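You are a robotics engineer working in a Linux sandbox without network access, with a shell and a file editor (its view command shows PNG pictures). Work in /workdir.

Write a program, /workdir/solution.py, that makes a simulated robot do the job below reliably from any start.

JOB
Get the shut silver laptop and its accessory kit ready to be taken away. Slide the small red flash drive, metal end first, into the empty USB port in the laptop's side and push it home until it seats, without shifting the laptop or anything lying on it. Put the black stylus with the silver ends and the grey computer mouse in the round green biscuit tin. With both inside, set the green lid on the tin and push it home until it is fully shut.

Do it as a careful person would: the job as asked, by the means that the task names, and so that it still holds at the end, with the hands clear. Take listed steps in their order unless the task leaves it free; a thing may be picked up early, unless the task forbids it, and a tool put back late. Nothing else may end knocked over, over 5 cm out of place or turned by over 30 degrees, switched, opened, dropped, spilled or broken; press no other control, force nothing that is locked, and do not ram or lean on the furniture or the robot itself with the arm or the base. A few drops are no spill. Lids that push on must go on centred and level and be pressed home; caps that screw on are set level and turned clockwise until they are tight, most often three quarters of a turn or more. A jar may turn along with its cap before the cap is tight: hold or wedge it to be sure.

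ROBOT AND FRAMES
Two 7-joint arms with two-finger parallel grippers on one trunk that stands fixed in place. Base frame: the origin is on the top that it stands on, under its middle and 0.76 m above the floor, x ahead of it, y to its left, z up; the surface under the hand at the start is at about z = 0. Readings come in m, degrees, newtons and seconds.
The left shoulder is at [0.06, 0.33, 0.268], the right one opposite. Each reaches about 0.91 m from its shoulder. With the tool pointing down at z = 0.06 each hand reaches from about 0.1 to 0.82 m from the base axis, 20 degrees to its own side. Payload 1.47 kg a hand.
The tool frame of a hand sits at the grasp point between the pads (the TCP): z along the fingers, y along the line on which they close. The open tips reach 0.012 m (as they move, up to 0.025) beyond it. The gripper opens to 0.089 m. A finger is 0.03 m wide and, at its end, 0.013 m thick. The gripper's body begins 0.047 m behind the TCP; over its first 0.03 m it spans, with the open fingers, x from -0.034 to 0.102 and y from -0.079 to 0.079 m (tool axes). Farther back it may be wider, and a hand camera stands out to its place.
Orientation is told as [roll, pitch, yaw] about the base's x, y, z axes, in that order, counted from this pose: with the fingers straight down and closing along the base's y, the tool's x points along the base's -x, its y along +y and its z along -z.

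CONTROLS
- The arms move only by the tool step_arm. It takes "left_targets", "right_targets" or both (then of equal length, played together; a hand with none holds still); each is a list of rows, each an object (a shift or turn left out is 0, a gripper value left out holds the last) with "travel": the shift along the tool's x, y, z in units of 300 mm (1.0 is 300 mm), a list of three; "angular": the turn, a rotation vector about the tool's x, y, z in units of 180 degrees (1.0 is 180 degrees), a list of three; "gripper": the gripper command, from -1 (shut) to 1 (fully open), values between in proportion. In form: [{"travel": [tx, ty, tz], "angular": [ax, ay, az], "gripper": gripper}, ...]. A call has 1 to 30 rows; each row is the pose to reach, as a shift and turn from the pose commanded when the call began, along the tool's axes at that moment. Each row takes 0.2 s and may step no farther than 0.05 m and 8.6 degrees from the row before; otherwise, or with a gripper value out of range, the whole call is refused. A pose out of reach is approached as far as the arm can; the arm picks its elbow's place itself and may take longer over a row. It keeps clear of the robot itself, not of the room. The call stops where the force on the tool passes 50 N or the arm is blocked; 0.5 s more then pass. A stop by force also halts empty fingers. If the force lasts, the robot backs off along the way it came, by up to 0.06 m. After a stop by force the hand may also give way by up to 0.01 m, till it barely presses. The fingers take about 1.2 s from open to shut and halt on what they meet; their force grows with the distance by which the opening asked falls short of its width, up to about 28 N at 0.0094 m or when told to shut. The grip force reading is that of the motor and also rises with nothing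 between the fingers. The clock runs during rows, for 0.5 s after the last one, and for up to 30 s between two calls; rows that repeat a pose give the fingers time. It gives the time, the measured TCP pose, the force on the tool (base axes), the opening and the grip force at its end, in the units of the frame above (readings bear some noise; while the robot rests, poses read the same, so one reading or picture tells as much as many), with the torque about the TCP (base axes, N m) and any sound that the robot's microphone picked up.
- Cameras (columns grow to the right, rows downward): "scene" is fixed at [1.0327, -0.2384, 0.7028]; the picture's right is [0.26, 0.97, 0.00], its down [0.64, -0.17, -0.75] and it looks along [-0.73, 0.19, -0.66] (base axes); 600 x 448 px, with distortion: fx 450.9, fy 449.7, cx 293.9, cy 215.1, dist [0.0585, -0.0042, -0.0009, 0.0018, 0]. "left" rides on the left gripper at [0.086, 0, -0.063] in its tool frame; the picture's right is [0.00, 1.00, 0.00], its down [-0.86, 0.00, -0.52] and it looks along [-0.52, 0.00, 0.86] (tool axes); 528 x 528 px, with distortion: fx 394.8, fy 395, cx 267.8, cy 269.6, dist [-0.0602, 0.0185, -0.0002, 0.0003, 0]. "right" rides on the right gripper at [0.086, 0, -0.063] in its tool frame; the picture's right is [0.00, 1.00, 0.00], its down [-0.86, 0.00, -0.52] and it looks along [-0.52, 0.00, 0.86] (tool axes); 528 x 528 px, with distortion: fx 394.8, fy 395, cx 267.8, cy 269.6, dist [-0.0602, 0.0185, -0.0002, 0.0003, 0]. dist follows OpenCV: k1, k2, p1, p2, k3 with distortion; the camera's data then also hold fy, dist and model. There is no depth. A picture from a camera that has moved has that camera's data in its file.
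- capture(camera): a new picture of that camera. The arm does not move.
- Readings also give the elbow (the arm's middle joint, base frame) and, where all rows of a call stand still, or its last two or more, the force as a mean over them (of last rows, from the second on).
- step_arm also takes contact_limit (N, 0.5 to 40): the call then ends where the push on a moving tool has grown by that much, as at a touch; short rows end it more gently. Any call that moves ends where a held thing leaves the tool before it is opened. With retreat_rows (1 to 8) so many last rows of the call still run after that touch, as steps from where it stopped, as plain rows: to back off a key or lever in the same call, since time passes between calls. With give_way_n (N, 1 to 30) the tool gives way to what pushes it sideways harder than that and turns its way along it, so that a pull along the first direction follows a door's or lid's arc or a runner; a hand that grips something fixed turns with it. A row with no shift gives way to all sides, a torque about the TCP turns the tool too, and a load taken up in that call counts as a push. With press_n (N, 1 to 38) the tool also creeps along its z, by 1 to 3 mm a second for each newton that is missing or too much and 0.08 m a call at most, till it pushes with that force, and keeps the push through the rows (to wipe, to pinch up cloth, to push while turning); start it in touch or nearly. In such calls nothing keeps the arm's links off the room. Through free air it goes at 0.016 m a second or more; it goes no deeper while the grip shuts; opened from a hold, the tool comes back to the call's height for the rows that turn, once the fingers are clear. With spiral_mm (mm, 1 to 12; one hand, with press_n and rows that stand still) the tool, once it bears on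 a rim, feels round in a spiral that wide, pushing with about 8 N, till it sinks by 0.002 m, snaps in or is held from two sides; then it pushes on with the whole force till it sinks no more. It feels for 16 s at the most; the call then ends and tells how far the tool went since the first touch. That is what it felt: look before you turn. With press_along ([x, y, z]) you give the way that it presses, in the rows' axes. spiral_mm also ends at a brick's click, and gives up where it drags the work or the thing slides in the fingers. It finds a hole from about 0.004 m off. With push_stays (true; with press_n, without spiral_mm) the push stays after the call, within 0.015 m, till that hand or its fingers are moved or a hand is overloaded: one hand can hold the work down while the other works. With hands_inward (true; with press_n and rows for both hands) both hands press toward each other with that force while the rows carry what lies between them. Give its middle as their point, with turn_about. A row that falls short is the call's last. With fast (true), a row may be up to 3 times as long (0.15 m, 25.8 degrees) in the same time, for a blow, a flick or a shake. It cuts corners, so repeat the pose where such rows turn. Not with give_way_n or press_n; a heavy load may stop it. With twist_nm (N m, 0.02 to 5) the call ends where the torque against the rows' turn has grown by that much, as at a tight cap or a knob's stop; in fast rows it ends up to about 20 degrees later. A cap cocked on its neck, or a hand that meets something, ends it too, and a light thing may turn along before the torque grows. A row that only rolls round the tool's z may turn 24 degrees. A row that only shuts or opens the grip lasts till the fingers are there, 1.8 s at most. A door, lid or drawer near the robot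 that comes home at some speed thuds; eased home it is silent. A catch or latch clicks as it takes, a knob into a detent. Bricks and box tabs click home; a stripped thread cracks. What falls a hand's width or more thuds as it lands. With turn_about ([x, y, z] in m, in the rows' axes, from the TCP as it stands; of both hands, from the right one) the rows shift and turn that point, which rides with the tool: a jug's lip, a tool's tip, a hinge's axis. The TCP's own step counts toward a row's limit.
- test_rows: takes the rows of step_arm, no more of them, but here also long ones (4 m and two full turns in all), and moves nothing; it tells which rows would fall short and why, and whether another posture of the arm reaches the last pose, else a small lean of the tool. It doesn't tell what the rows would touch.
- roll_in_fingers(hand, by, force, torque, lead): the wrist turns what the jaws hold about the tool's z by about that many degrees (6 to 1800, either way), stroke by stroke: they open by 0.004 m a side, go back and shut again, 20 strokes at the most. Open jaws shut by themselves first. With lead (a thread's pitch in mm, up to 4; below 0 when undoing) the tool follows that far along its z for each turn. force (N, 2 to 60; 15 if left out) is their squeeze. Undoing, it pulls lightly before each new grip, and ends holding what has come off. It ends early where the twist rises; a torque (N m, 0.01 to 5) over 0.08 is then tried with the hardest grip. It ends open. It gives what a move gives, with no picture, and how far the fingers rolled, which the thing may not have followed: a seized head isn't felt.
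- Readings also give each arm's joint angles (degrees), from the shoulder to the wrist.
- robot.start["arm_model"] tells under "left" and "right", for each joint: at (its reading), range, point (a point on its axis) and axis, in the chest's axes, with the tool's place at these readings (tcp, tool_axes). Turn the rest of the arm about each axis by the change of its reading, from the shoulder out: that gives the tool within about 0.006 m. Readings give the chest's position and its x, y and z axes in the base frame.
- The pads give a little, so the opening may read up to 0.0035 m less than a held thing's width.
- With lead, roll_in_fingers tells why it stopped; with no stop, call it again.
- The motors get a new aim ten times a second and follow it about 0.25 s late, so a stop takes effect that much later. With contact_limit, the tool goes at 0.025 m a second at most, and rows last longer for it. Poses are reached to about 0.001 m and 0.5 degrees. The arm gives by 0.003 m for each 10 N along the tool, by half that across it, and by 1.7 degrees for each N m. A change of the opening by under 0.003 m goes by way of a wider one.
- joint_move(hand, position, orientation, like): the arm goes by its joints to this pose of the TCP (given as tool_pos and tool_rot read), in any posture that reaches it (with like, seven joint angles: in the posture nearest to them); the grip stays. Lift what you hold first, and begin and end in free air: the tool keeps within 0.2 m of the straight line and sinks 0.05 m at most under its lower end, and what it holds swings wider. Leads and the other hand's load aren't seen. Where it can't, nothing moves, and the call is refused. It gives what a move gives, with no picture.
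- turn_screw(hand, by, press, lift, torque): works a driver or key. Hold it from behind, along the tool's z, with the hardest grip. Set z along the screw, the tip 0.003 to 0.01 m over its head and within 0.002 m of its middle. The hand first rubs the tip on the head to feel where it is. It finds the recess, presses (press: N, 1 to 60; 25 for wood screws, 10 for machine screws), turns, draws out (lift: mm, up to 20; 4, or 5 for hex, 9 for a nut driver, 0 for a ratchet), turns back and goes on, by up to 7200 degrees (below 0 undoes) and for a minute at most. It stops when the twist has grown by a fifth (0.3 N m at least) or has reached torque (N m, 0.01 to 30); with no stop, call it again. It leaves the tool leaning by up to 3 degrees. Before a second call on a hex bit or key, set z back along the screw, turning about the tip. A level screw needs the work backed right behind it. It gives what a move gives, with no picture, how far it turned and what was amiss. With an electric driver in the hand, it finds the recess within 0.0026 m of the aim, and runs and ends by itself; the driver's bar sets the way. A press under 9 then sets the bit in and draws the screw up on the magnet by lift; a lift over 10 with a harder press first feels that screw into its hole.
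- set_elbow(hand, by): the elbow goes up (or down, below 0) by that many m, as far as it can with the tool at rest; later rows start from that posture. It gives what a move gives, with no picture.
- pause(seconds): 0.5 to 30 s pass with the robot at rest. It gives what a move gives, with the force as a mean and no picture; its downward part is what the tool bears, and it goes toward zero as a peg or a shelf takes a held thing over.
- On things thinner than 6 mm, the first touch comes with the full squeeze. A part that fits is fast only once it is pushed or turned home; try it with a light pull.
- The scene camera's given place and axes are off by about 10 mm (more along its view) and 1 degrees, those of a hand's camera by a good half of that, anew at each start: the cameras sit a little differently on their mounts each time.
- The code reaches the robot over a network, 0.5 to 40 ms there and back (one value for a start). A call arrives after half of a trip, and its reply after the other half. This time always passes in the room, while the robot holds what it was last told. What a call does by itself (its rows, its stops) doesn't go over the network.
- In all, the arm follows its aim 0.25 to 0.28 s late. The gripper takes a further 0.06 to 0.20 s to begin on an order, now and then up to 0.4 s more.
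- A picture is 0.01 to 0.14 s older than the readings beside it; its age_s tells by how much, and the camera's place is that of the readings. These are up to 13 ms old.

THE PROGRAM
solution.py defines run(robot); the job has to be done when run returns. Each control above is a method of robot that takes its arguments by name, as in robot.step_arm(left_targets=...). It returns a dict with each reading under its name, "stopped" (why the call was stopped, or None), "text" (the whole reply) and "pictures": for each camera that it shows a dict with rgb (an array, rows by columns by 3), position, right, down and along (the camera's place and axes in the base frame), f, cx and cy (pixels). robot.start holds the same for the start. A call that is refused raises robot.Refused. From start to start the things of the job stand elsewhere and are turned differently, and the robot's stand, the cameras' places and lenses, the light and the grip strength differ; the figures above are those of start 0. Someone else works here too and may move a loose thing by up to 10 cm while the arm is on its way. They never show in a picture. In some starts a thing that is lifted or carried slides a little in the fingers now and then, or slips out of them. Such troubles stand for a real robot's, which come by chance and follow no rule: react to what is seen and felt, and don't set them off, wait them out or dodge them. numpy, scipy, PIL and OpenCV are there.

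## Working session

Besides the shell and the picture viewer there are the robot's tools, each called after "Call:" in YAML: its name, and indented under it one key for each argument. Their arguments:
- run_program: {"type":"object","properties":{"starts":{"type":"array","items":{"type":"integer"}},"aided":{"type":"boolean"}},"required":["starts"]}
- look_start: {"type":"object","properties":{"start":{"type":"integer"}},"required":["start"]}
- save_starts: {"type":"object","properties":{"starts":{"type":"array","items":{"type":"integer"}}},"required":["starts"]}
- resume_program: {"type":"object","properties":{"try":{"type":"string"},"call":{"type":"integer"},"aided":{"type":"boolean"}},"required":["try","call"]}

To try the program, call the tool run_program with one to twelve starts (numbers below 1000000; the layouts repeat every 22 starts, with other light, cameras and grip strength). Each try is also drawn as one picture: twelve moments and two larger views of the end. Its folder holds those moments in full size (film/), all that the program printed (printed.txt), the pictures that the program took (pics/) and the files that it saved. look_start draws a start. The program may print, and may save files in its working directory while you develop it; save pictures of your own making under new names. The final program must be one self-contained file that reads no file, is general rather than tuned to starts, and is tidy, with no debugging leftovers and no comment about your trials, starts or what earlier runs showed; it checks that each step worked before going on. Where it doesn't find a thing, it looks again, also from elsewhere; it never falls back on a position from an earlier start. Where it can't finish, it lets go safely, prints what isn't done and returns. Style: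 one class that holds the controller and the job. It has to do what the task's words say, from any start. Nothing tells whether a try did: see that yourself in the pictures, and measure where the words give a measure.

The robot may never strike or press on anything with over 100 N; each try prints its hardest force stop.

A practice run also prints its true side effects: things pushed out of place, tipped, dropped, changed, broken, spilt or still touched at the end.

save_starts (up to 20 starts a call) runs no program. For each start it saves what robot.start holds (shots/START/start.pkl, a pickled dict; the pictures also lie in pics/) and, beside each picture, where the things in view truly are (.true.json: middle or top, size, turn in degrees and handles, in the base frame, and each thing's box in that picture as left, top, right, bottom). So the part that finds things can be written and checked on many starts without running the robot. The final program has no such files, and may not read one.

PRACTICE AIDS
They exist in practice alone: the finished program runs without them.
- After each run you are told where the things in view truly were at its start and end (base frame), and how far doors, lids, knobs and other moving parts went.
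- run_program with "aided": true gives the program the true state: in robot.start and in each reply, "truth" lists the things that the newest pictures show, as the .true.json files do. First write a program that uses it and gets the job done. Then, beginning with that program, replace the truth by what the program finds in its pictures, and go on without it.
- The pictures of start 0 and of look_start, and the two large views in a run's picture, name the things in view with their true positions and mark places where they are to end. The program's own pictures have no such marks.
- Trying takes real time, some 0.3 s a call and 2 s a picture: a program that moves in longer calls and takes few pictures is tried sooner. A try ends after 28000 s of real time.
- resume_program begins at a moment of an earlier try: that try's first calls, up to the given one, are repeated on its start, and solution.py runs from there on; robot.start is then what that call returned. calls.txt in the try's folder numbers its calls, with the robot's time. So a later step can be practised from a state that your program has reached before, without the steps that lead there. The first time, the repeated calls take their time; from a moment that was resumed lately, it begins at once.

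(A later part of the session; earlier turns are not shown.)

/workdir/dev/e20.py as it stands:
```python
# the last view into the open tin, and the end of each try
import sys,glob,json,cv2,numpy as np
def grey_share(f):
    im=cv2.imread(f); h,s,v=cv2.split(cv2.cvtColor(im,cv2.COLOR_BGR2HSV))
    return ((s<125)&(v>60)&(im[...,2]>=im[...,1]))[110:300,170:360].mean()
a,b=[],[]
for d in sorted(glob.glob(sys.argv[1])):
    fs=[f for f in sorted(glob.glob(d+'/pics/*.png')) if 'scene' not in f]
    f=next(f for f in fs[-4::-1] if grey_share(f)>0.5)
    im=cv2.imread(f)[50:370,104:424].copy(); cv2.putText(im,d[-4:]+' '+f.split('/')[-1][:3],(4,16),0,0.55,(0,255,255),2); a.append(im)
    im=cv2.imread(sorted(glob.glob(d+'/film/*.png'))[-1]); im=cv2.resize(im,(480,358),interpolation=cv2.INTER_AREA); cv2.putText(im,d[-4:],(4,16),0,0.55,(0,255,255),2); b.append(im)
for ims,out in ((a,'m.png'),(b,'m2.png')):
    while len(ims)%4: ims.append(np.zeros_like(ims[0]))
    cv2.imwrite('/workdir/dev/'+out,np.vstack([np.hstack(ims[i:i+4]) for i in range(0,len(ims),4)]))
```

Call:
run_program:
  starts: [1419,1420,1421,1422,1423,1424,1425,1426,1427,1428,1429]

```text
start 1419: the program ran to its end; ended at 414 s after 272 calls; force stops 0; side effects: none; picture: runs/086_start1419/film.png
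truly, at the start (base frame, m): stylus middle [0.472, -0.045, 0.005], turned -41.0 degrees; tin top [0.257, 0.177, 0.004], turned 174.0 degrees; computer mouse middle [0.102, -0.176, 0.019], turned -108.0 degrees; biscuit tin middle [0.257, 0.177, 0.043], turned 174.0 degrees; kitchen scale tare button middle [0.503, 0.335, 0.06], slid to -0.0 (shut 0.0, open 0.002); kitchen scale middle [0.589, 0.39, 0.053], turned -90.0 degrees; laptop lid middle [0.548, 0.35, 0.014], turned to -0.0 degrees (shut 0.0, open 105.0); notebook middle [0.59, 0.39, 0.037], turned 0.0 degrees; laptop middle [0.55, 0.35, 0.007], turned -85.0 degrees; notebook middle [0.59, 0.39, 0.025], turned 0.0 degrees; flash drive middle [0.486, 0.08, 0.004], turned -90.0 degrees; lid middle [0.28, 0.51, 0.017], turned -90.0 degrees; pencil middle [0.669, -0.144, 0.089], turned -9.0 degrees; stylus stand middle [0.575, -0.11, 0.025], turned -90.0 degrees; mug middle [0.48, -0.21, 0.053], turned 115.0 degrees; memory card middle [0.342, -0.115, 0.001], turned -20.0 degrees
truly, at the end (base frame, m): biscuit tin middle [0.257, 0.177, 0.043], turned 174.0 degrees; memory card middle [0.625, 0.198, 0.009], turned 5.0 degrees; flash drive middle [0.654, 0.182, 0.009], turned 5.0 degrees; kitchen scale tare button middle [0.503, 0.335, 0.06], slid to -0.0 (shut 0.0, open 0.002); kitchen scale middle [0.589, 0.39, 0.053], turned -90.0 degrees; notebook middle [0.59, 0.39, 0.037], turned 0.0 degrees; laptop lid middle [0.548, 0.35, 0.014], turned to -0.0 degrees (shut 0.0, open 105.0); laptop middle [0.55, 0.35, 0.007], turned -85.0 degrees; notebook middle [0.59, 0.39, 0.025], turned 0.0 degrees; pencil middle [0.669, -0.144, 0.089], turned -9.0 degrees; lid middle [0.257, 0.177, 0.088], turned -90.0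 degrees; stylus stand middle [0.575, -0.11, 0.025], turned -90.0 degrees; pen pot middle [0.7, -0.15, 0.049], turned -70.0 degrees
truly, parts that move: kitchen scale tare button slides from 0 (shut) to 2 (open) mm: -0 at the start, -0 to -0 on the way, -0 at the end; laptop lid turns from 0 (shut) to 105 (open) degrees: -0 at the start, -0 to -0 on the way, -0 at the end; kitchen timer dial turns from 0 (shut) to 355 (open) degrees: 0 at the start, 0 to 0 on the way, 0 at the end
The drive is plugged in, and the tin is shut with the stylus and the mouse inside.

start 1420: the program ran to its end; ended at 401 s after 260 calls; force stops 0; side effects: none; picture: runs/086_start1420/film.png
truly, at the start (base frame, m): stylus middle [0.319, -0.363, 0.005], turned -86.0 degrees; tin top [0.209, -0.152, 0.004], turned -172.0 degrees; computer mouse middle [0.106, -0.518, 0.019], turned -165.0 degrees; biscuit tin middle [0.209, -0.152, 0.043], turned -172.0 degrees; kitchen scale tare button middle [0.503, -0.065, 0.06], slid to -0.0 (shut 0.0, open 0.002); kitchen scale middle [0.589, -0.01, 0.053], turned -90.0 degrees; laptop lid middle [0.548, -0.05, 0.014], turned to -0.0 degrees (shut 0.0, open 105.0); notebook middle [0.59, -0.01, 0.037], turned 0.0 degrees; lid middle [0.28, 0.11, 0.017], turned -90.0 degrees; laptop middle [0.55, -0.05, 0.007], turned -85.0 degrees; notebook middle [0.59, -0.01, 0.025], turned 0.0 degrees; memory card middle [0.342, -0.515, 0.001], turned -20.0 degrees; mug middle [0.48, -0.61, 0.053], turned 115.0 degrees; stylus middle [0.262, -0.61, 0.005], turned -82.0 degrees; memory card middle [0.625, -0.202, 0.009], turned 5.0 degrees; flash drive middle [0.486, -0.32, 0.004], turned -90.0 degrees
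truly, at the end (base frame, m): biscuit tin middle [0.21, -0.152, 0.043], turned -172.0 degrees; memory card middle [0.625, -0.202, 0.009], turned 5.0 degrees; flash drive middle [0.653, -0.218, 0.009], turned 5.0 degrees; kitchen scale tare button middle [0.503, -0.065, 0.06], slid to -0.0 (shut 0.0, open 0.002); kitchen scale middle [0.589, -0.01, 0.053], turned -90.0 degrees; laptop lid middle [0.548, -0.05, 0.014], turned to -0.0 degrees (shut 0.0, open 105.0); notebook middle [0.59, -0.01, 0.037], turned 0.0 degrees; laptop middle [0.55, -0.05, 0.007], turned -85.0 degrees; folded glasses middle [0.228, 0.67, 0.021], turned -86.0 degrees; notebook middle [0.59, -0.01, 0.025], turned 0.0 degrees; glasses case middle [0.28, 0.85, 0.02], turned -80.0 degrees; pencil middle [0.669, -0.544, 0.089], turned -9.0 degrees; pen middle [0.719, -0.528, 0.075], turned -132.0 degrees; marker pen middle [0.697, -0.533, 0.072], turned 37.0 degrees; stylus stand middle [0.575, -0.51, 0.025], turned -90.0 degrees; pencil middle [0.732, -0.555, 0.089], turned 170.0 degrees
truly, parts that move: kitchen scale tare button slides from 0 (shut) to 2 (open) mm: -0 at the start, -0 to -0 on the way, -0 at the end; laptop lid turns from 0 (shut) to 105 (open) degrees: -0 at the start, -0 to -0 on the way, -0 at the end
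The drive is plugged in, and the tin is shut with the stylus and the mouse inside.

start 1421: the program ran to its end; ended at 353 s after 227 calls; force stops 0; side effects: none; picture: runs/086_start1421/film.png
truly, at the start (base frame, m): stylus middle [0.169, 0.017, 0.005], turned -150.0 degrees; tin top [0.307, 0.209, 0.004], turned -178.0 degrees; computer mouse middle [0.151, -0.206, 0.019], turned 121.0 degrees; biscuit tin middle [0.307, 0.209, 0.043], turned -178.0 degrees; kitchen scale tare button middle [0.503, 0.335, 0.06], slid to -0.0 (shut 0.0, open 0.002); kitchen scale middle [0.589, 0.39, 0.053], turned -90.0 degrees; notebook middle [0.59, 0.39, 0.037], turned 0.0 degrees; notebook middle [0.59, 0.39, 0.025], turned 0.0 degrees; laptop lid middle [0.548, 0.35, 0.014], turned to -0.0 degrees (shut 0.0, open 105.0); laptop middle [0.55, 0.35, 0.007], turned -85.0 degrees; pencil middle [0.669, -0.144, 0.089], turned -9.0 degrees; pen middle [0.683, -0.172, 0.075], turned 49.0 degrees; marker pen middle [0.697, -0.133, 0.072], turned 37.0 degrees; stylus stand middle [0.575, -0.11, 0.025], turned -90.0 degrees; pen middle [0.719, -0.128, 0.075], turned -132.0 degrees; pencil middle [0.732, -0.155, 0.089], turned 170.0 degrees
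truly, at the end (base frame, m): biscuit tin middle [0.311, 0.208, 0.043], turned -179.0 degrees; memory card middle [0.625, 0.198, 0.009], turned 5.0 degrees; flash drive middle [0.654, 0.182, 0.009], turned 5.0 degrees; kitchen scale tare button middle [0.503, 0.335, 0.06], slid to -0.0 (shut 0.0, open 0.002); kitchen scale middle [0.589, 0.39, 0.053], turned -90.0 degrees; notebook middle [0.59, 0.39, 0.037], turned 0.0 degrees; laptop lid middle [0.548, 0.35, 0.014], turned to -0.0 degrees (shut 0.0, open 105.0); laptop middle [0.55, 0.35, 0.007], turned -85.0 degrees; notebook middle [0.59, 0.39, 0.025], turned 0.0 degrees; lid middle [0.311, 0.208, 0.088], turned -90.0 degrees; pencil middle [0.669, -0.144, 0.089], turned -9.0 degrees; pen middle [0.719, -0.128, 0.075], turned -132.0 degrees; marker pen middle [0.697, -0.133, 0.072], turned 37.0 degrees; stylus stand middle [0.575, -0.11, 0.025], turned -90.0 degrees; pencil middle [0.732, -0.155, 0.089], turned 170.0 degrees; pen middle [0.683, -0.172, 0.075], turned 49.0 degrees
truly, parts that move: kitchen scale tare button slides from 0 (shut) to 2 (open) mm: -0 at the start, -0 to -0 on the way, -0 at the end; laptop lid turns from 0 (shut) to 105 (open) degrees: -0 at the start, -0 to -0 on the way, -0 at the end; kitchen timer dial turns from 0 (shut) to 355 (open) degrees: 0 at the start, 0 to 0 on the way, 0 at the end
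The drive is plugged in, and the tin is shut with the stylus and the mouse inside.

start 1422: the program ran to its end; ended at 302 s after 184 calls; force stops 0; side effects: none; picture: runs/086_start1422/film.png
truly, at the start (base frame, m): stylus middle [0.38, -0.257, 0.005], turned 83.0 degrees; tin top [0.23, -0.03, 0.004], turned -82.0 degrees; computer mouse middle [0.142, -0.203, 0.019], turned 71.0 degrees; biscuit tin middle [0.23, -0.03, 0.043], turned -82.0 degrees; kitchen scale tare button middle [0.503, 0.235, 0.06], slid to -0.0 (shut 0.0, open 0.002); memory card middle [0.342, -0.215, 0.001], turned -20.0 degrees; mug middle [0.48, -0.31, 0.053], turned 115.0 degrees; stylus middle [0.262, -0.31, 0.005], turned -82.0 degrees; coaster middle [0.488, -0.326, 0.003], turned -90.0 degrees; flash drive middle [0.486, -0.02, 0.004], turned -90.0 degrees; stylus stand middle [0.575, -0.21, 0.025], turned -90.0 degrees; laptop lid middle [0.548, 0.25, 0.014], turned to -0.0 degrees (shut 0.0, open 105.0); kitchen scale middle [0.589, 0.29, 0.053], turned -90.0 degrees; pencil middle [0.669, -0.244, 0.089], turned -9.0 degrees; laptop middle [0.55, 0.25, 0.007], turned -85.0 degrees; notebook middle [0.59, 0.29, 0.037], turned 0.0 degrees
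truly, at the end (base frame, m): biscuit tin middle [0.231, -0.031, 0.043], turned -82.0 degrees; memory card middle [0.625, 0.098, 0.009], turned 5.0 degrees; flash drive middle [0.653, 0.082, 0.009], turned 5.0 degrees; kitchen scale tare button middle [0.503, 0.235, 0.06], slid to -0.0 (shut 0.0, open 0.002); kitchen scale middle [0.589, 0.29, 0.053], turned -90.0 degrees; notebook middle [0.59, 0.29, 0.037], turned 0.0 degrees; laptop lid middle [0.548, 0.25, 0.014], turned to -0.0 degrees (shut 0.0, open 105.0); laptop middle [0.55, 0.25, 0.007], turned -85.0 degrees; notebook middle [0.59, 0.29, 0.025], turned 0.0 degrees; pencil middle [0.669, -0.244, 0.089], turned -9.0 degrees; pen middle [0.719, -0.228, 0.075], turned -132.0 degrees; marker pen middle [0.697, -0.233, 0.072], turned 37.0 degrees; stylus stand middle [0.575, -0.21, 0.025], turned -90.0 degrees; pencil middle [0.732, -0.255, 0.089], turned 170.0 degrees; pen middle [0.683, -0.272, 0.075], turned 49.0 degrees; pen pot middle [0.7, -0.249, 0.049], turned -70.0 degrees
truly, parts that move: kitchen scale tare button slides from 0 (shut) to 2 (open) mm: -0 at the start, -0 to -0 on the way, -0 at the end; laptop lid turns from 0 (shut) to 105 (open) degrees: -0 at the start, -0 to -0 on the way, -0 at the end; kitchen timer dial turns from 0 (shut) to 355 (open) degrees: 0 at the start, 0 to 0 on the way, 0 at the end
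The drive is plugged in, and the tin is shut with the stylus and the mouse inside.

start 1423: the program ran to its end; ended at 319 s after 195 calls; force stops 0; side effects: none; picture: runs/086_start1423/film.png
truly, at the start (base frame, m): stylus middle [0.225, -0.29, 0.005], turned 105.0 degrees; tin top [0.194, 0.046, 0.004], turned 0.0 degrees; computer mouse middle [0.07, -0.166, 0.019], turned -7.0 degrees; biscuit tin middle [0.194, 0.046, 0.043], turned 0.0 degrees; flash drive middle [0.436, -0.17, 0.004], turned -90.0 degrees; kitchen scale tare button middle [0.453, 0.085, 0.06], slid to -0.0 (shut 0.0, open 0.002); stylus stand middle [0.525, -0.36, 0.025], turned -90.0 degrees; pencil middle [0.619, -0.394, 0.089], turned -9.0 degrees; memory card middle [0.292, -0.365, 0.001], turned -20.0 degrees; mug middle [0.43, -0.46, 0.053], turned 115.0 degrees; kitchen scale middle [0.539, 0.14, 0.053], turned -90.0 degrees; marker pen middle [0.647, -0.383, 0.072], turned 37.0 degrees; notebook middle [0.54, 0.14, 0.037], turned 0.0 degrees; memory card middle [0.575, -0.052, 0.009], turned 5.0 degrees; pen middle [0.633, -0.422, 0.075], turned 49.0 degrees; laptop lid middle [0.498, 0.1, 0.014], turned to -0.0 degrees (shut 0.0, open 105.0)
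truly, at the end (base frame, m): biscuit tin middle [0.193, 0.046, 0.043], turned 0.0 degrees; memory card middle [0.575, -0.052, 0.009], turned 5.0 degrees; flash drive middle [0.604, -0.068, 0.009], turned 5.0 degrees; kitchen scale tare button middle [0.453, 0.085, 0.06], slid to -0.0 (shut 0.0, open 0.002); kitchen scale middle [0.539, 0.14, 0.053], turned -90.0 degrees; laptop lid middle [0.498, 0.1, 0.014], turned to -0.0 degrees (shut 0.0, open 105.0); notebook middle [0.54, 0.14, 0.037], turned 0.0 degrees; laptop middle [0.5, 0.1, 0.007], turned -85.0 degrees; notebook middle [0.54, 0.14, 0.025], turned 0.0 degrees; pencil middle [0.619, -0.394, 0.089], turned -9.0 degrees; marker pen middle [0.647, -0.383, 0.072], turned 37.0 degrees; stylus stand middle [0.525, -0.36, 0.025], turned -90.0 degrees; pen middle [0.633, -0.422, 0.075], turned 49.0 degrees; pen pot middle [0.65, -0.399, 0.049], turned -70.0 degrees; charging cord middle [0.323, 0.584, 0.002]; lid middle [0.193, 0.046, 0.088], turned -90.0 degrees
truly, parts that move: kitchen scale tare button slides from 0 (shut) to 2 (open) mm: -0 at the start, -0 to -0 on the way, -0 at the end; laptop lid turns from 0 (shut) to 105 (open) degrees: -0 at the start, -0 to -0 on the way, -0 at the end; kitchen timer dial turns from 0 (shut) to 355 (open) degrees: 0 at the start, 0 to 0 on the way, 0 at the end
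The drive is plugged in, and the tin is shut with the stylus and the mouse inside.

start 1424: the program ran to its end; ended at 442 s after 286 calls; force stops 0; side effects: none; picture: runs/086_start1424/film.png
truly, at the start (base frame, m): stylus middle [0.205, -0.243, 0.005], turned -177.0 degrees; tin top [0.253, 0.037, 0.004], turned -31.0 degrees; computer mouse middle [0.299, -0.156, 0.019], turned 105.0 degrees; biscuit tin middle [0.253, 0.037, 0.043], turned -31.0 degrees; kitchen scale tare button middle [0.503, 0.135, 0.06], slid to -0.0 (shut 0.0, open 0.002); flash drive middle [0.486, -0.12, 0.004], turned -90.0 degrees; memory card middle [0.342, -0.315, 0.001], turned -20.0 degrees; mug middle [0.48, -0.41, 0.053], turned 115.0 degrees; stylus stand middle [0.575, -0.31, 0.025], turned -90.0 degrees; pencil middle [0.669, -0.344, 0.089], turned -9.0 degrees; kitchen scale middle [0.589, 0.19, 0.053], turned -90.0 degrees; laptop lid middle [0.548, 0.15, 0.014], turned to -0.0 degrees (shut 0.0, open 105.0); notebook middle [0.59, 0.19, 0.037], turned 0.0 degrees; coaster middle [0.487, -0.426, 0.003], turned -90.0 degrees; laptop middle [0.55, 0.15, 0.007], turned -85.0 degrees; notebook middle [0.59, 0.19, 0.025], turned 0.0 degrees
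truly, at the end (base frame, m): biscuit tin middle [0.252, 0.036, 0.043], turned -31.0 degrees; memory card middle [0.625, -0.002, 0.009], turned 5.0 degrees; flash drive middle [0.654, -0.018, 0.009], turned 5.0 degrees; kitchen scale tare button middle [0.503, 0.135, 0.06], slid to -0.0 (shut 0.0, open 0.002); kitchen scale middle [0.589, 0.19, 0.053], turned -90.0 degrees; laptop lid middle [0.548, 0.15, 0.014], turned to -0.0 degrees (shut 0.0, open 105.0); notebook middle [0.59, 0.19, 0.037], turned 0.0 degrees; laptop middle [0.55, 0.15, 0.007], turned -85.0 degrees; notebook middle [0.59, 0.19, 0.025], turned 0.0 degrees; pencil middle [0.669, -0.344, 0.089], turned -9.0 degrees; pen middle [0.719, -0.328, 0.075], turned -132.0 degrees; marker pen middle [0.697, -0.333, 0.072], turned 37.0 degrees; pencil middle [0.732, -0.355, 0.089], turned 170.0 degrees; stylus stand middle [0.575, -0.31, 0.025], turned -90.0 degrees; pen middle [0.683, -0.372, 0.075], turned 49.0 degrees; pen pot middle [0.7, -0.35, 0.049], turned -70.0 degrees
truly, parts that move: kitchen scale tare button slides from 0 (shut) to 2 (open) mm: -0 at the start, -0 to -0 on the way, -0 at the end; laptop lid turns from 0 (shut) to 105 (open) degrees: -0 at the start, -0 to -0 on the way, -0 at the end; kitchen timer dial turns from 0 (shut) to 355 (open) degrees: 0 at the start, 0 to 0 on the way, 0 at the end
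The drive is plugged in, and the tin is shut with the stylus and the mouse inside.

start 1425: the program ran to its end; ended at 348 s after 223 calls; force stops 0; side effects: none; picture: runs/086_start1425/film.png
truly, at the start (base frame, m): stylus middle [0.507, -0.067, 0.005], turned 43.0 degrees; tin top [0.173, 0.007, 0.004], turned 99.0 degrees; computer mouse middle [0.058, -0.186, 0.019], turned -30.0 degrees; biscuit tin middle [0.173, 0.007, 0.043], turned 99.0 degrees; kitchen scale tare button middle [0.453, 0.285, 0.06], slid to -0.0 (shut 0.0, open 0.002); mug middle [0.43, -0.26, 0.053], turned 115.0 degrees; memory card middle [0.292, -0.165, 0.001], turned -20.0 degrees; pencil middle [0.619, -0.194, 0.089], turned -9.0 degrees; stylus stand middle [0.525, -0.16, 0.025], turned -90.0 degrees; flash drive middle [0.436, 0.03, 0.004], turned -90.0 degrees; coaster middle [0.437, -0.276, 0.003], turned -90.0 degrees; pen middle [0.633, -0.222, 0.075], turned 49.0 degrees; marker pen middle [0.647, -0.183, 0.072], turned 37.0 degrees; kitchen scale middle [0.539, 0.34, 0.053], turned -90.0 degrees; laptop lid middle [0.498, 0.3, 0.014], turned to -0.0 degrees (shut 0.0, open 105.0); pen middle [0.669, -0.178, 0.075], turned -132.0 degrees
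truly, at the end (base frame, m): biscuit tin middle [0.172, 0.006, 0.043], turned 99.0 degrees; memory card middle [0.575, 0.148, 0.009], turned 5.0 degrees; flash drive middle [0.604, 0.132, 0.009], turned 5.0 degrees; kitchen scale tare button middle [0.453, 0.285, 0.06], slid to -0.0 (shut 0.0, open 0.002); kitchen scale middle [0.539, 0.34, 0.053], turned -90.0 degrees; notebook middle [0.54, 0.34, 0.037], turned 0.0 degrees; laptop lid middle [0.498, 0.3, 0.014], turned to -0.0 degrees (shut 0.0, open 105.0); laptop middle [0.5, 0.3, 0.007], turned -85.0 degrees; notebook middle [0.54, 0.34, 0.025], turned 0.0 degrees; pencil middle [0.619, -0.194, 0.089], turned -9.0 degrees; pen middle [0.669, -0.178, 0.075], turned -132.0 degrees; marker pen middle [0.647, -0.183, 0.072], turned 37.0 degrees; stylus stand middle [0.525, -0.16, 0.025], turned -90.0 degrees; pencil middle [0.682, -0.205, 0.089], turned 170.0 degrees; pen middle [0.633, -0.222, 0.075], turned 49.0 degrees; pen pot middle [0.65, -0.199, 0.049], turned -70.0 degrees
truly, parts that move: kitchen scale tare button slides from 0 (shut) to 2 (open) mm: -0 at the start, -0 to -0 on the way, -0 at the end; laptop lid turns from 0 (shut) to 105 (open) degrees: -0 at the start, -0 to -0 on the way, -0 at the end; kitchen timer dial turns from 0 (shut) to 355 (open) degrees: 0 at the start, 0 to 0 on the way, 0 at the end
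The drive is plugged in, and the tin is shut with the stylus and the mouse inside.

start 1426: the program ran to its end; ended at 300 s after 189 calls; force stops 0; side effects: none; picture: runs/086_start1426/film.png
truly, at the start (base frame, m): stylus middle [0.542, -0.245, 0.005], turned 3.0 degrees; tin top [0.226, 0.079, 0.004], turned -8.0 degrees; computer mouse middle [0.107, -0.143, 0.019], turned 125.0 degrees; biscuit tin middle [0.226, 0.079, 0.043], turned -8.0 degrees; kitchen scale tare button middle [0.503, 0.135, 0.06], slid to -0.0 (shut 0.0, open 0.002); kitchen scale middle [0.589, 0.19, 0.053], turned -90.0 degrees; laptop lid middle [0.548, 0.15, 0.014], turned to -0.0 degrees (shut 0.0, open 105.0); notebook middle [0.59, 0.19, 0.037], turned 0.0 degrees; flash drive middle [0.486, -0.12, 0.004], turned -90.0 degrees; laptop middle [0.55, 0.15, 0.007], turned -85.0 degrees; notebook middle [0.59, 0.19, 0.025], turned 0.0 degrees; lid middle [0.28, 0.31, 0.017], turned -90.0 degrees; memory card middle [0.342, -0.315, 0.001], turned -20.0 degrees; memory card middle [0.625, -0.002, 0.009], turned 5.0 degrees; stylus stand middle [0.575, -0.31, 0.025], turned -90.0 degrees; mug middle [0.48, -0.41, 0.053], turned 115.0 degrees
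truly, at the end (base frame, m): biscuit tin middle [0.226, 0.079, 0.043], turned -8.0 degrees; memory card middle [0.625, -0.002, 0.009], turned 5.0 degrees; flash drive middle [0.654, -0.018, 0.009], turned 5.0 degrees; kitchen scale tare button middle [0.503, 0.135, 0.06], slid to -0.0 (shut 0.0, open 0.002); kitchen scale middle [0.589, 0.19, 0.053], turned -90.0 degrees; laptop lid middle [0.548, 0.15, 0.014], turned to -0.0 degrees (shut 0.0, open 105.0); notebook middle [0.59, 0.19, 0.037], turned 0.0 degrees; laptop middle [0.55, 0.15, 0.007], turned -85.0 degrees; notebook middle [0.59, 0.19, 0.025], turned 0.0 degrees; pencil middle [0.669, -0.344, 0.089], turned -9.0 degrees; pen middle [0.719, -0.328, 0.075], turned -132.0 degrees; marker pen middle [0.697, -0.333, 0.072], turned 37.0 degrees; pencil middle [0.732, -0.355, 0.089], turned 170.0 degrees; stylus stand middle [0.575, -0.31, 0.025], turned -90.0 degrees; pen middle [0.683, -0.372, 0.075], turned 49.0 degrees; pen middle [0.709, -0.376, 0.075], turned 111.0 degrees
truly, parts that move: kitchen scale tare button slides from 0 (shut) to 2 (open) mm: -0 at the start, -0 to -0 on the way, -0 at the end; laptop lid turns from 0 (shut) to 105 (open) degrees: -0 at the start, -0 to -0 on the way, -0 at the end; kitchen timer dial turns from 0 (shut) to 355 (open) degrees: 0 at the start, 0 to 0 on the way, 0 at the end
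The drive is plugged in, and the tin is shut with the stylus and the mouse inside.

start 1427: the program ran to its end; ended at 309 s after 191 calls; force stops 0; side effects: none; picture: runs/086_start1427/film.png
truly, at the start (base frame, m): stylus middle [0.351, -0.169, 0.005], turned -164.0 degrees; tin top [0.226, 0.061, 0.004], turned 167.0 degrees; computer mouse middle [0.178, -0.172, 0.019], turned 134.0 degrees; biscuit tin middle [0.226, 0.061, 0.043], turned 167.0 degrees; kitchen scale tare button middle [0.503, 0.135, 0.06], slid to -0.0 (shut 0.0, open 0.002); kitchen scale middle [0.589, 0.19, 0.053], turned -90.0 degrees; laptop lid middle [0.548, 0.15, 0.014], turned to -0.0 degrees (shut 0.0, open 105.0); notebook middle [0.59, 0.19, 0.037], turned 0.0 degrees; notebook middle [0.59, 0.19, 0.025], turned 0.0 degrees; laptop middle [0.55, 0.15, 0.007], turned -85.0 degrees; lid middle [0.28, 0.31, 0.017], turned -90.0 degrees; memory card middle [0.625, -0.002, 0.009], turned 5.0 degrees; flash drive middle [0.486, -0.12, 0.004], turned -90.0 degrees; memory card middle [0.342, -0.315, 0.001], turned -20.0 degrees; mug middle [0.48, -0.41, 0.053], turned 115.0 degrees; stylus stand middle [0.575, -0.31, 0.025], turned -90.0 degrees
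truly, at the end (base frame, m): biscuit tin middle [0.225, 0.06, 0.043], turned 167.0 degrees; memory card middle [0.625, -0.002, 0.009], turned 5.0 degrees; flash drive middle [0.654, -0.018, 0.009], turned 5.0 degrees; kitchen scale tare button middle [0.503, 0.135, 0.06], slid to -0.0 (shut 0.0, open 0.002); kitchen scale middle [0.589, 0.19, 0.053], turned -90.0 degrees; folded glasses middle [0.228, 0.87, 0.021], turned -86.0 degrees; laptop lid middle [0.548, 0.15, 0.014], turned to -0.0 degrees (shut 0.0, open 105.0); notebook middle [0.59, 0.19, 0.037], turned 0.0 degrees; laptop middle [0.55, 0.15, 0.007], turned -85.0 degrees; notebook middle [0.59, 0.19, 0.025], turned 0.0 degrees; pencil middle [0.669, -0.344, 0.089], turned -9.0 degrees; marker pen middle [0.697, -0.333, 0.072], turned 37.0 degrees; power bank middle [0.315, 0.77, 0.012], turned -90.0 degrees; stylus stand middle [0.575, -0.31, 0.025], turned -90.0 degrees; pen middle [0.683, -0.372, 0.075], turned 49.0 degrees; pen pot middle [0.7, -0.349, 0.049], turned -70.0 degrees
truly, parts that move: kitchen scale tare button slides from 0 (shut) to 2 (open) mm: -0 at the start, -0 to -0 on the way, -0 at the end; laptop lid turns from 0 (shut) to 105 (open) degrees: -0 at the start, -0 to -0 on the way, -0 at the end; kitchen timer dial turns from 0 (shut) to 355 (open) degrees: 0 at the start, 0 to 0 on the way, 0 at the end
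The drive is plugged in, and the tin is shut with the stylus and the mouse inside.

start 1428: the program ran to its end; ended at 623 s after 416 calls; force stops 0; side effects: none; picture: runs/086_start1428/film.png
truly, at the start (base frame, m): stylus middle [0.187, -0.223, 0.005], turned -119.0 degrees; tin top [0.162, 0.024, 0.004], turned -90.0 degrees; computer mouse middle [0.459, -0.246, 0.019], turned 27.0 degrees; biscuit tin middle [0.162, 0.024, 0.043], turned -90.0 degrees; kitchen scale tare button middle [0.503, 0.135, 0.06], slid to -0.0 (shut 0.0, open 0.002); kitchen scale middle [0.589, 0.19, 0.053], turned -90.0 degrees; laptop lid middle [0.548, 0.15, 0.014], turned to -0.0 degrees (shut 0.0, open 105.0); flash drive middle [0.486, -0.12, 0.004], turned -90.0 degrees; notebook middle [0.59, 0.19, 0.037], turned 0.0 degrees; laptop middle [0.55, 0.15, 0.007], turned -85.0 degrees; notebook middle [0.59, 0.19, 0.025], turned 0.0 degrees; memory card middle [0.342, -0.315, 0.001], turned -20.0 degrees; mug middle [0.48, -0.41, 0.053], turned 115.0 degrees; stylus stand middle [0.575, -0.31, 0.025], turned -90.0 degrees; pencil middle [0.669, -0.344, 0.089], turned -9.0 degrees; memory card middle [0.625, -0.002, 0.009], turned 5.0 degrees
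truly, at the end (base frame, m): biscuit tin middle [0.162, 0.023, 0.043], turned -90.0 degrees; flash drive middle [0.654, -0.018, 0.009], turned 5.0 degrees; memory card middle [0.625, -0.002, 0.009], turned 5.0 degrees; kitchen scale tare button middle [0.503, 0.135, 0.06], slid to -0.0 (shut 0.0, open 0.002); kitchen scale middle [0.589, 0.19, 0.053], turned -90.0 degrees; laptop lid middle [0.548, 0.15, 0.014], turned to -0.0 degrees (shut 0.0, open 105.0); notebook middle [0.59, 0.19, 0.037], turned 0.0 degrees; laptop middle [0.55, 0.15, 0.007], turned -85.0 degrees; pencil middle [0.669, -0.344, 0.089], turned -9.0 degrees; notebook middle [0.59, 0.19, 0.025], turned 0.0 degrees; pen middle [0.719, -0.328, 0.075], turned -132.0 degrees; marker pen middle [0.697, -0.333, 0.072], turned 37.0 degrees; pencil middle [0.732, -0.355, 0.089], turned 170.0 degrees; stylus stand middle [0.575, -0.31, 0.025], turned -90.0 degrees; pen middle [0.683, -0.372, 0.075], turned 49.0 degrees; pen middle [0.709, -0.376, 0.075], turned 111.0 degrees
truly, parts that move: kitchen scale tare button slides from 0 (shut) to 2 (open) mm: -0 at the start, -0 to -0 on the way, -0 at the end; laptop lid turns from 0 (shut) to 105 (open) degrees: -0 at the start, -0 to -0 on the way, -0 at the end; kitchen timer dial turns from 0 (shut) to 355 (open) degrees: 0 at the start, 0 to 0 on the way, 0 at the end
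The drive is plugged in, and the tin is shut with the stylus and the mouse inside.

start 1429: the program ran to its end; ended at 302 s after 188 calls; force stops 0; side effects: none; picture: runs/086_start1429/film.png
truly, at the start (base frame, m): stylus middle [0.396, -0.11, 0.005], turned -138.0 degrees; computer mouse middle [0.035, -0.144, 0.019], turned 18.0 degrees; biscuit tin middle [0.234, 0.103, 0.043], turned 91.0 degrees; kitchen scale tare button middle [0.503, 0.235, 0.06], slid to -0.0 (shut 0.0, open 0.002); kitchen scale middle [0.589, 0.29, 0.053], turned -90.0 degrees; laptop lid middle [0.548, 0.25, 0.014], turned to -0.0 degrees (shut 0.0, open 105.0); notebook middle [0.59, 0.29, 0.037], turned 0.0 degrees; laptop middle [0.55, 0.25, 0.007], turned -85.0 degrees; notebook middle [0.59, 0.29, 0.025], turned 0.0 degrees; lid middle [0.28, 0.41, 0.017], turned -90.0 degrees; flash drive middle [0.486, -0.02, 0.004], turned -90.0 degrees; memory card middle [0.625, 0.098, 0.009], turned 5.0 degrees; pencil middle [0.669, -0.244, 0.089], turned -9.0 degrees; stylus stand middle [0.575, -0.21, 0.025], turned -90.0 degrees; memory card middle [0.342, -0.215, 0.001], turned -20.0 degrees; mug middle [0.48, -0.31, 0.053], turned 115.0 degrees
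truly, at the end (base frame, m): biscuit tin middle [0.234, 0.101, 0.043], turned 91.0 degrees; memory card middle [0.625, 0.098, 0.009], turned 5.0 degrees; flash drive middle [0.654, 0.082, 0.009], turned 5.0 degrees; kitchen scale tare button middle [0.503, 0.235, 0.06], slid to -0.0 (shut 0.0, open 0.002); kitchen scale middle [0.589, 0.29, 0.053], turned -90.0 degrees; notebook middle [0.59, 0.29, 0.037], turned 0.0 degrees; laptop lid middle [0.548, 0.25, 0.014], turned to -0.0 degrees (shut 0.0, open 105.0); laptop middle [0.55, 0.25, 0.007], turned -85.0 degrees; notebook middle [0.59, 0.29, 0.025], turned 0.0 degrees; pencil middle [0.669, -0.244, 0.089], turned -9.0 degrees; pen middle [0.719, -0.228, 0.075], turned -132.0 degrees; marker pen middle [0.697, -0.233, 0.072], turned 37.0 degrees; stylus stand middle [0.575, -0.21, 0.025], turned -90.0 degrees; pencil middle [0.732, -0.255, 0.089], turned 170.0 degrees; lid middle [0.234, 0.101, 0.088], turned -90.0 degrees; pen middle [0.683, -0.272, 0.075], turned 49.0 degrees
truly, parts that move: kitchen scale tare button slides from 0 (shut) to 2 (open) mm: -0 at the start, -0 to -0 on the way, -0 at the end; laptop lid turns from 0 (shut) to 105 (open) degrees: -0 at the start, -0 to -0 on the way, -0 at the end; kitchen timer dial turns from 0 (shut) to 355 (open) degrees: 0 at the start, 0 to 0 on the way, 0 at the end
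The drive is plugged in, and the tin is shut with the stylus and the mouse inside.
```

```bash
cd /workdir; python3 dev/e20.py 'runs/086_*'; cat > dev/long.py <<'E'
import sys,glob
for d in sorted(glob.glob(sys.argv[1])):
    L=[l.split() for l in open(d+'/calls.txt')]
    t=[float(l[1]) for l in L]
    print(d[-4:],len(glob.glob(d+'/pics/*.png')),[(L[i][0],round(t[i]-t[i-1],1)) for i in range(1,len(L)) if t[i]-t[i-1]>9 and L[i][3]=='step_arm'])
E
python3 dev/long.py 'runs/086_*'
```

```text
1419 50 []
1420 55 []
1421 43 []
1422 38 []
1423 37 []
1424 61 []
1425 43 []
1426 38 []
1427 38 []
1428 90 []
1429 38 []
```

```bash
cd /workdir; cmp solution.py dev/final_086.py && echo same; wc -l solution.py; ls dev | head -100; ls -d runs/086_*
```

```text
same
1242 solution.py
a_head.py
b_see.py
base.py
c_move.py
cal1.py
cal2.py
cal3.py
col.py
col2.py
col3.py
core.py
d_job.py
e1.py
e10.py
e11.py
e12.py
e13.py
e14.py
e15.py
e16.py
e17.py
e18.py
e19.py
e2.py
e20.py
e21.py
e22.py
e23.py
e24.py
e25.py
e26.py
e27.py
e28.py
e3.py
e30.py
e31.py
e32.py
e33.py
e34.py
e35.py
e36.py
e37.py
e38.py
e39.py
e4.py
e40.py
e41.py
e42.py
e43.py
e44.py
e45.py
e46.py
e47.py
e5.py
e50.py
e51.py
e52.py
e53.py
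e6.py
e7.py
e8.py
e9.py
final.sh
final_053.py
final_056.py
final_060.py
final_082.py
final_086.py
lg.sh
lg2.sh
lg3.sh
long.py
lowmouse.pkl
m.png
m2.png
margins.pkl
mk.sh
mkx.sh
mont.py
off.py
old
port1.py
s_1135.png
s_1138.png
s_1139.png
s_1142.png
s_1148.png
s_1155.png
s_1167.png
s_1173.png
s_1310.png
s_1411.png
s_1412.png
s_1415.png
s_1417.png
scenes0.png
scenes1.png
scenes2.png
scenes3.png
sheet.py
runs/086_start1419
runs/086_start1420
runs/086_start1421
runs/086_start1422
runs/086_start1423
runs/086_start1424
runs/086_start1425
runs/086_start1426
runs/086_start1427
runs/086_start1428
runs/086_start1429
```

View /workdir/dev/m.png

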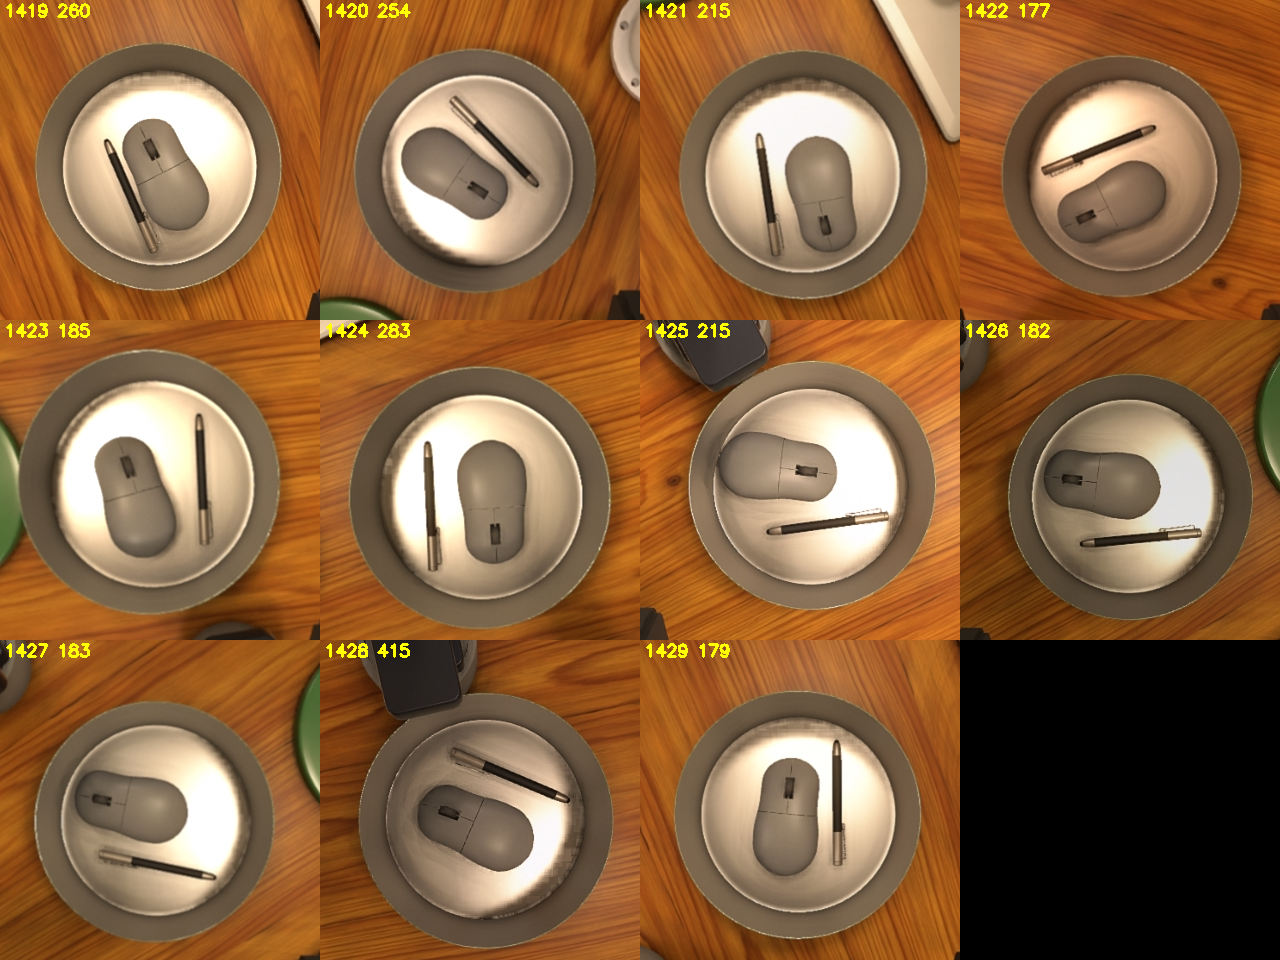

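View /workdir/dev/m2.png

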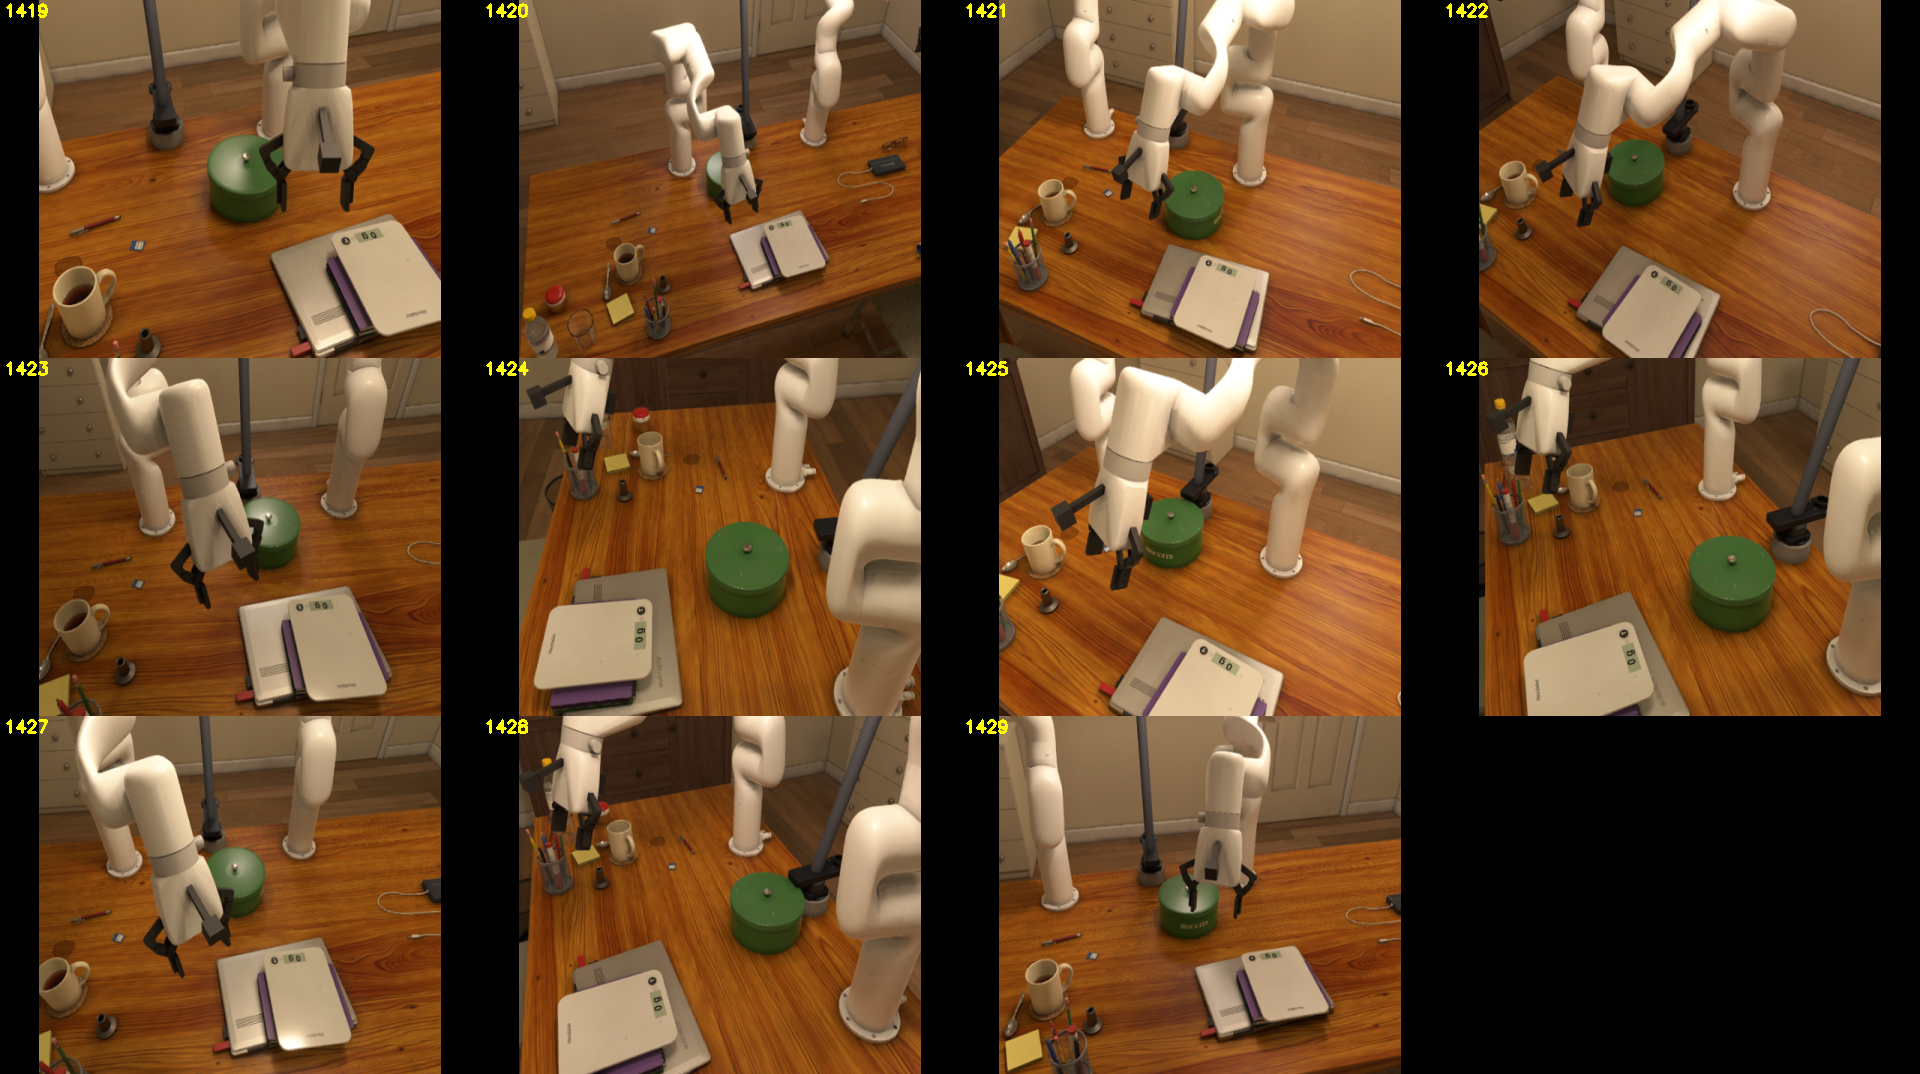

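```bash
cd /workdir; cat dev/e21.py; for s in 1419 1420 1421 1424 1425 1428; do echo "=== $s"; python3 dev/e21.py runs/086_start$s | cut -c1-200 | head -60; cat runs/086_start$s/printed.txt; done
```

```text
import sys,glob,json
for d in sys.argv[1:]:
    fs=[f for f in sorted(glob.glob(d+'/pics/*.json')) if not f.split('/')[-1].startswith('000')][14:]
    out=[]
    for f in fs:
        p=json.load(open(f))['position']; n=f.split('/')[-1]
        out.append(f"{n[:3]}{n[4]}({p[0]*100:.0f},{p[1]*100:.0f},{p[2]*100:.0f})")
    print(d[-4:],' '.join(out))
=== 1419
1419 061l(58,3,14) 068r(48,8,39) 078l(38,8,21) 083l(38,8,9) 087l(38,8,9) 094l(67,5,10) 104l(66,13,39) 111l(67,5,21) 116l(67,5,9) 119l(67,5,9) 125l(67,5,9) 136l(48,-5,39) 144l(52,-9,22) 149l(52,-9,11) 
The drive is plugged in, and the tin is shut with the stylus and the mouse inside.
=== 1420
1420 061r(58,-37,15) 066r(48,-33,39) 074r(38,-32,21) 079r(38,-32,9) 083r(38,-32,9) 092r(66,-35,9) 102r(31,-37,39) 110r(32,-43,22) 115r(32,-43,11) 122r(27,-20,24) 135l(21,-16,39) 142r(10,-52,39) 145r(1
The drive is plugged in, and the tin is shut with the stylus and the mouse inside.
=== 1421
1421 061l(58,3,15) 068r(49,8,39) 078l(38,8,21) 083l(38,8,9) 087l(38,8,9) 094l(66,5,10) 102l(66,13,39) 110l(66,5,21) 115l(66,5,9) 118l(66,5,9) 124l(66,5,9) 133l(16,2,39) 141l(11,-2,22) 146l(11,-1,11) 1
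The drive is plugged in, and the tin is shut with the stylus and the mouse inside.
=== 1424
1424 061r(58,-16,14) 068l(49,-12,39) 078r(38,-12,21) 083r(38,-12,9) 087r(38,-12,9) 096r(66,-15,10) 104r(66,-6,39) 112r(66,-15,21) 117r(66,-15,9) 120r(66,-15,9) 126r(66,-15,9) 140l(20,-25,39) 149r(16,-
The drive is plugged in, and the tin is shut with the stylus and the mouse inside.
=== 1425
1425 061l(53,-1,14) 068r(44,3,39) 078l(33,3,21) 083l(33,3,9) 086l(33,3,9) 094l(62,-0,10) 102l(61,8,39) 110l(62,0,21) 115l(62,0,9) 118l(62,0,9) 124l(61,0,10) 137l(51,-7,39) 147r(56,-2,22) 151r(56,-3,11
The drive is plugged in, and the tin is shut with the stylus and the mouse inside.
=== 1428
1428 061r(58,-16,14) 068l(48,-12,39) 078r(38,-12,21) 083r(38,-12,9) 086r(38,-12,9) 095r(66,-15,9) 107l(19,-23,39) 129l(18,-23,25) 133l(18,-23,13) 140l(11,-2,24) 151l(16,2,39) 157r(46,-25,39) 160r(46,-
The drive is plugged in, and the tin is shut with the stylus and the mouse inside.
```

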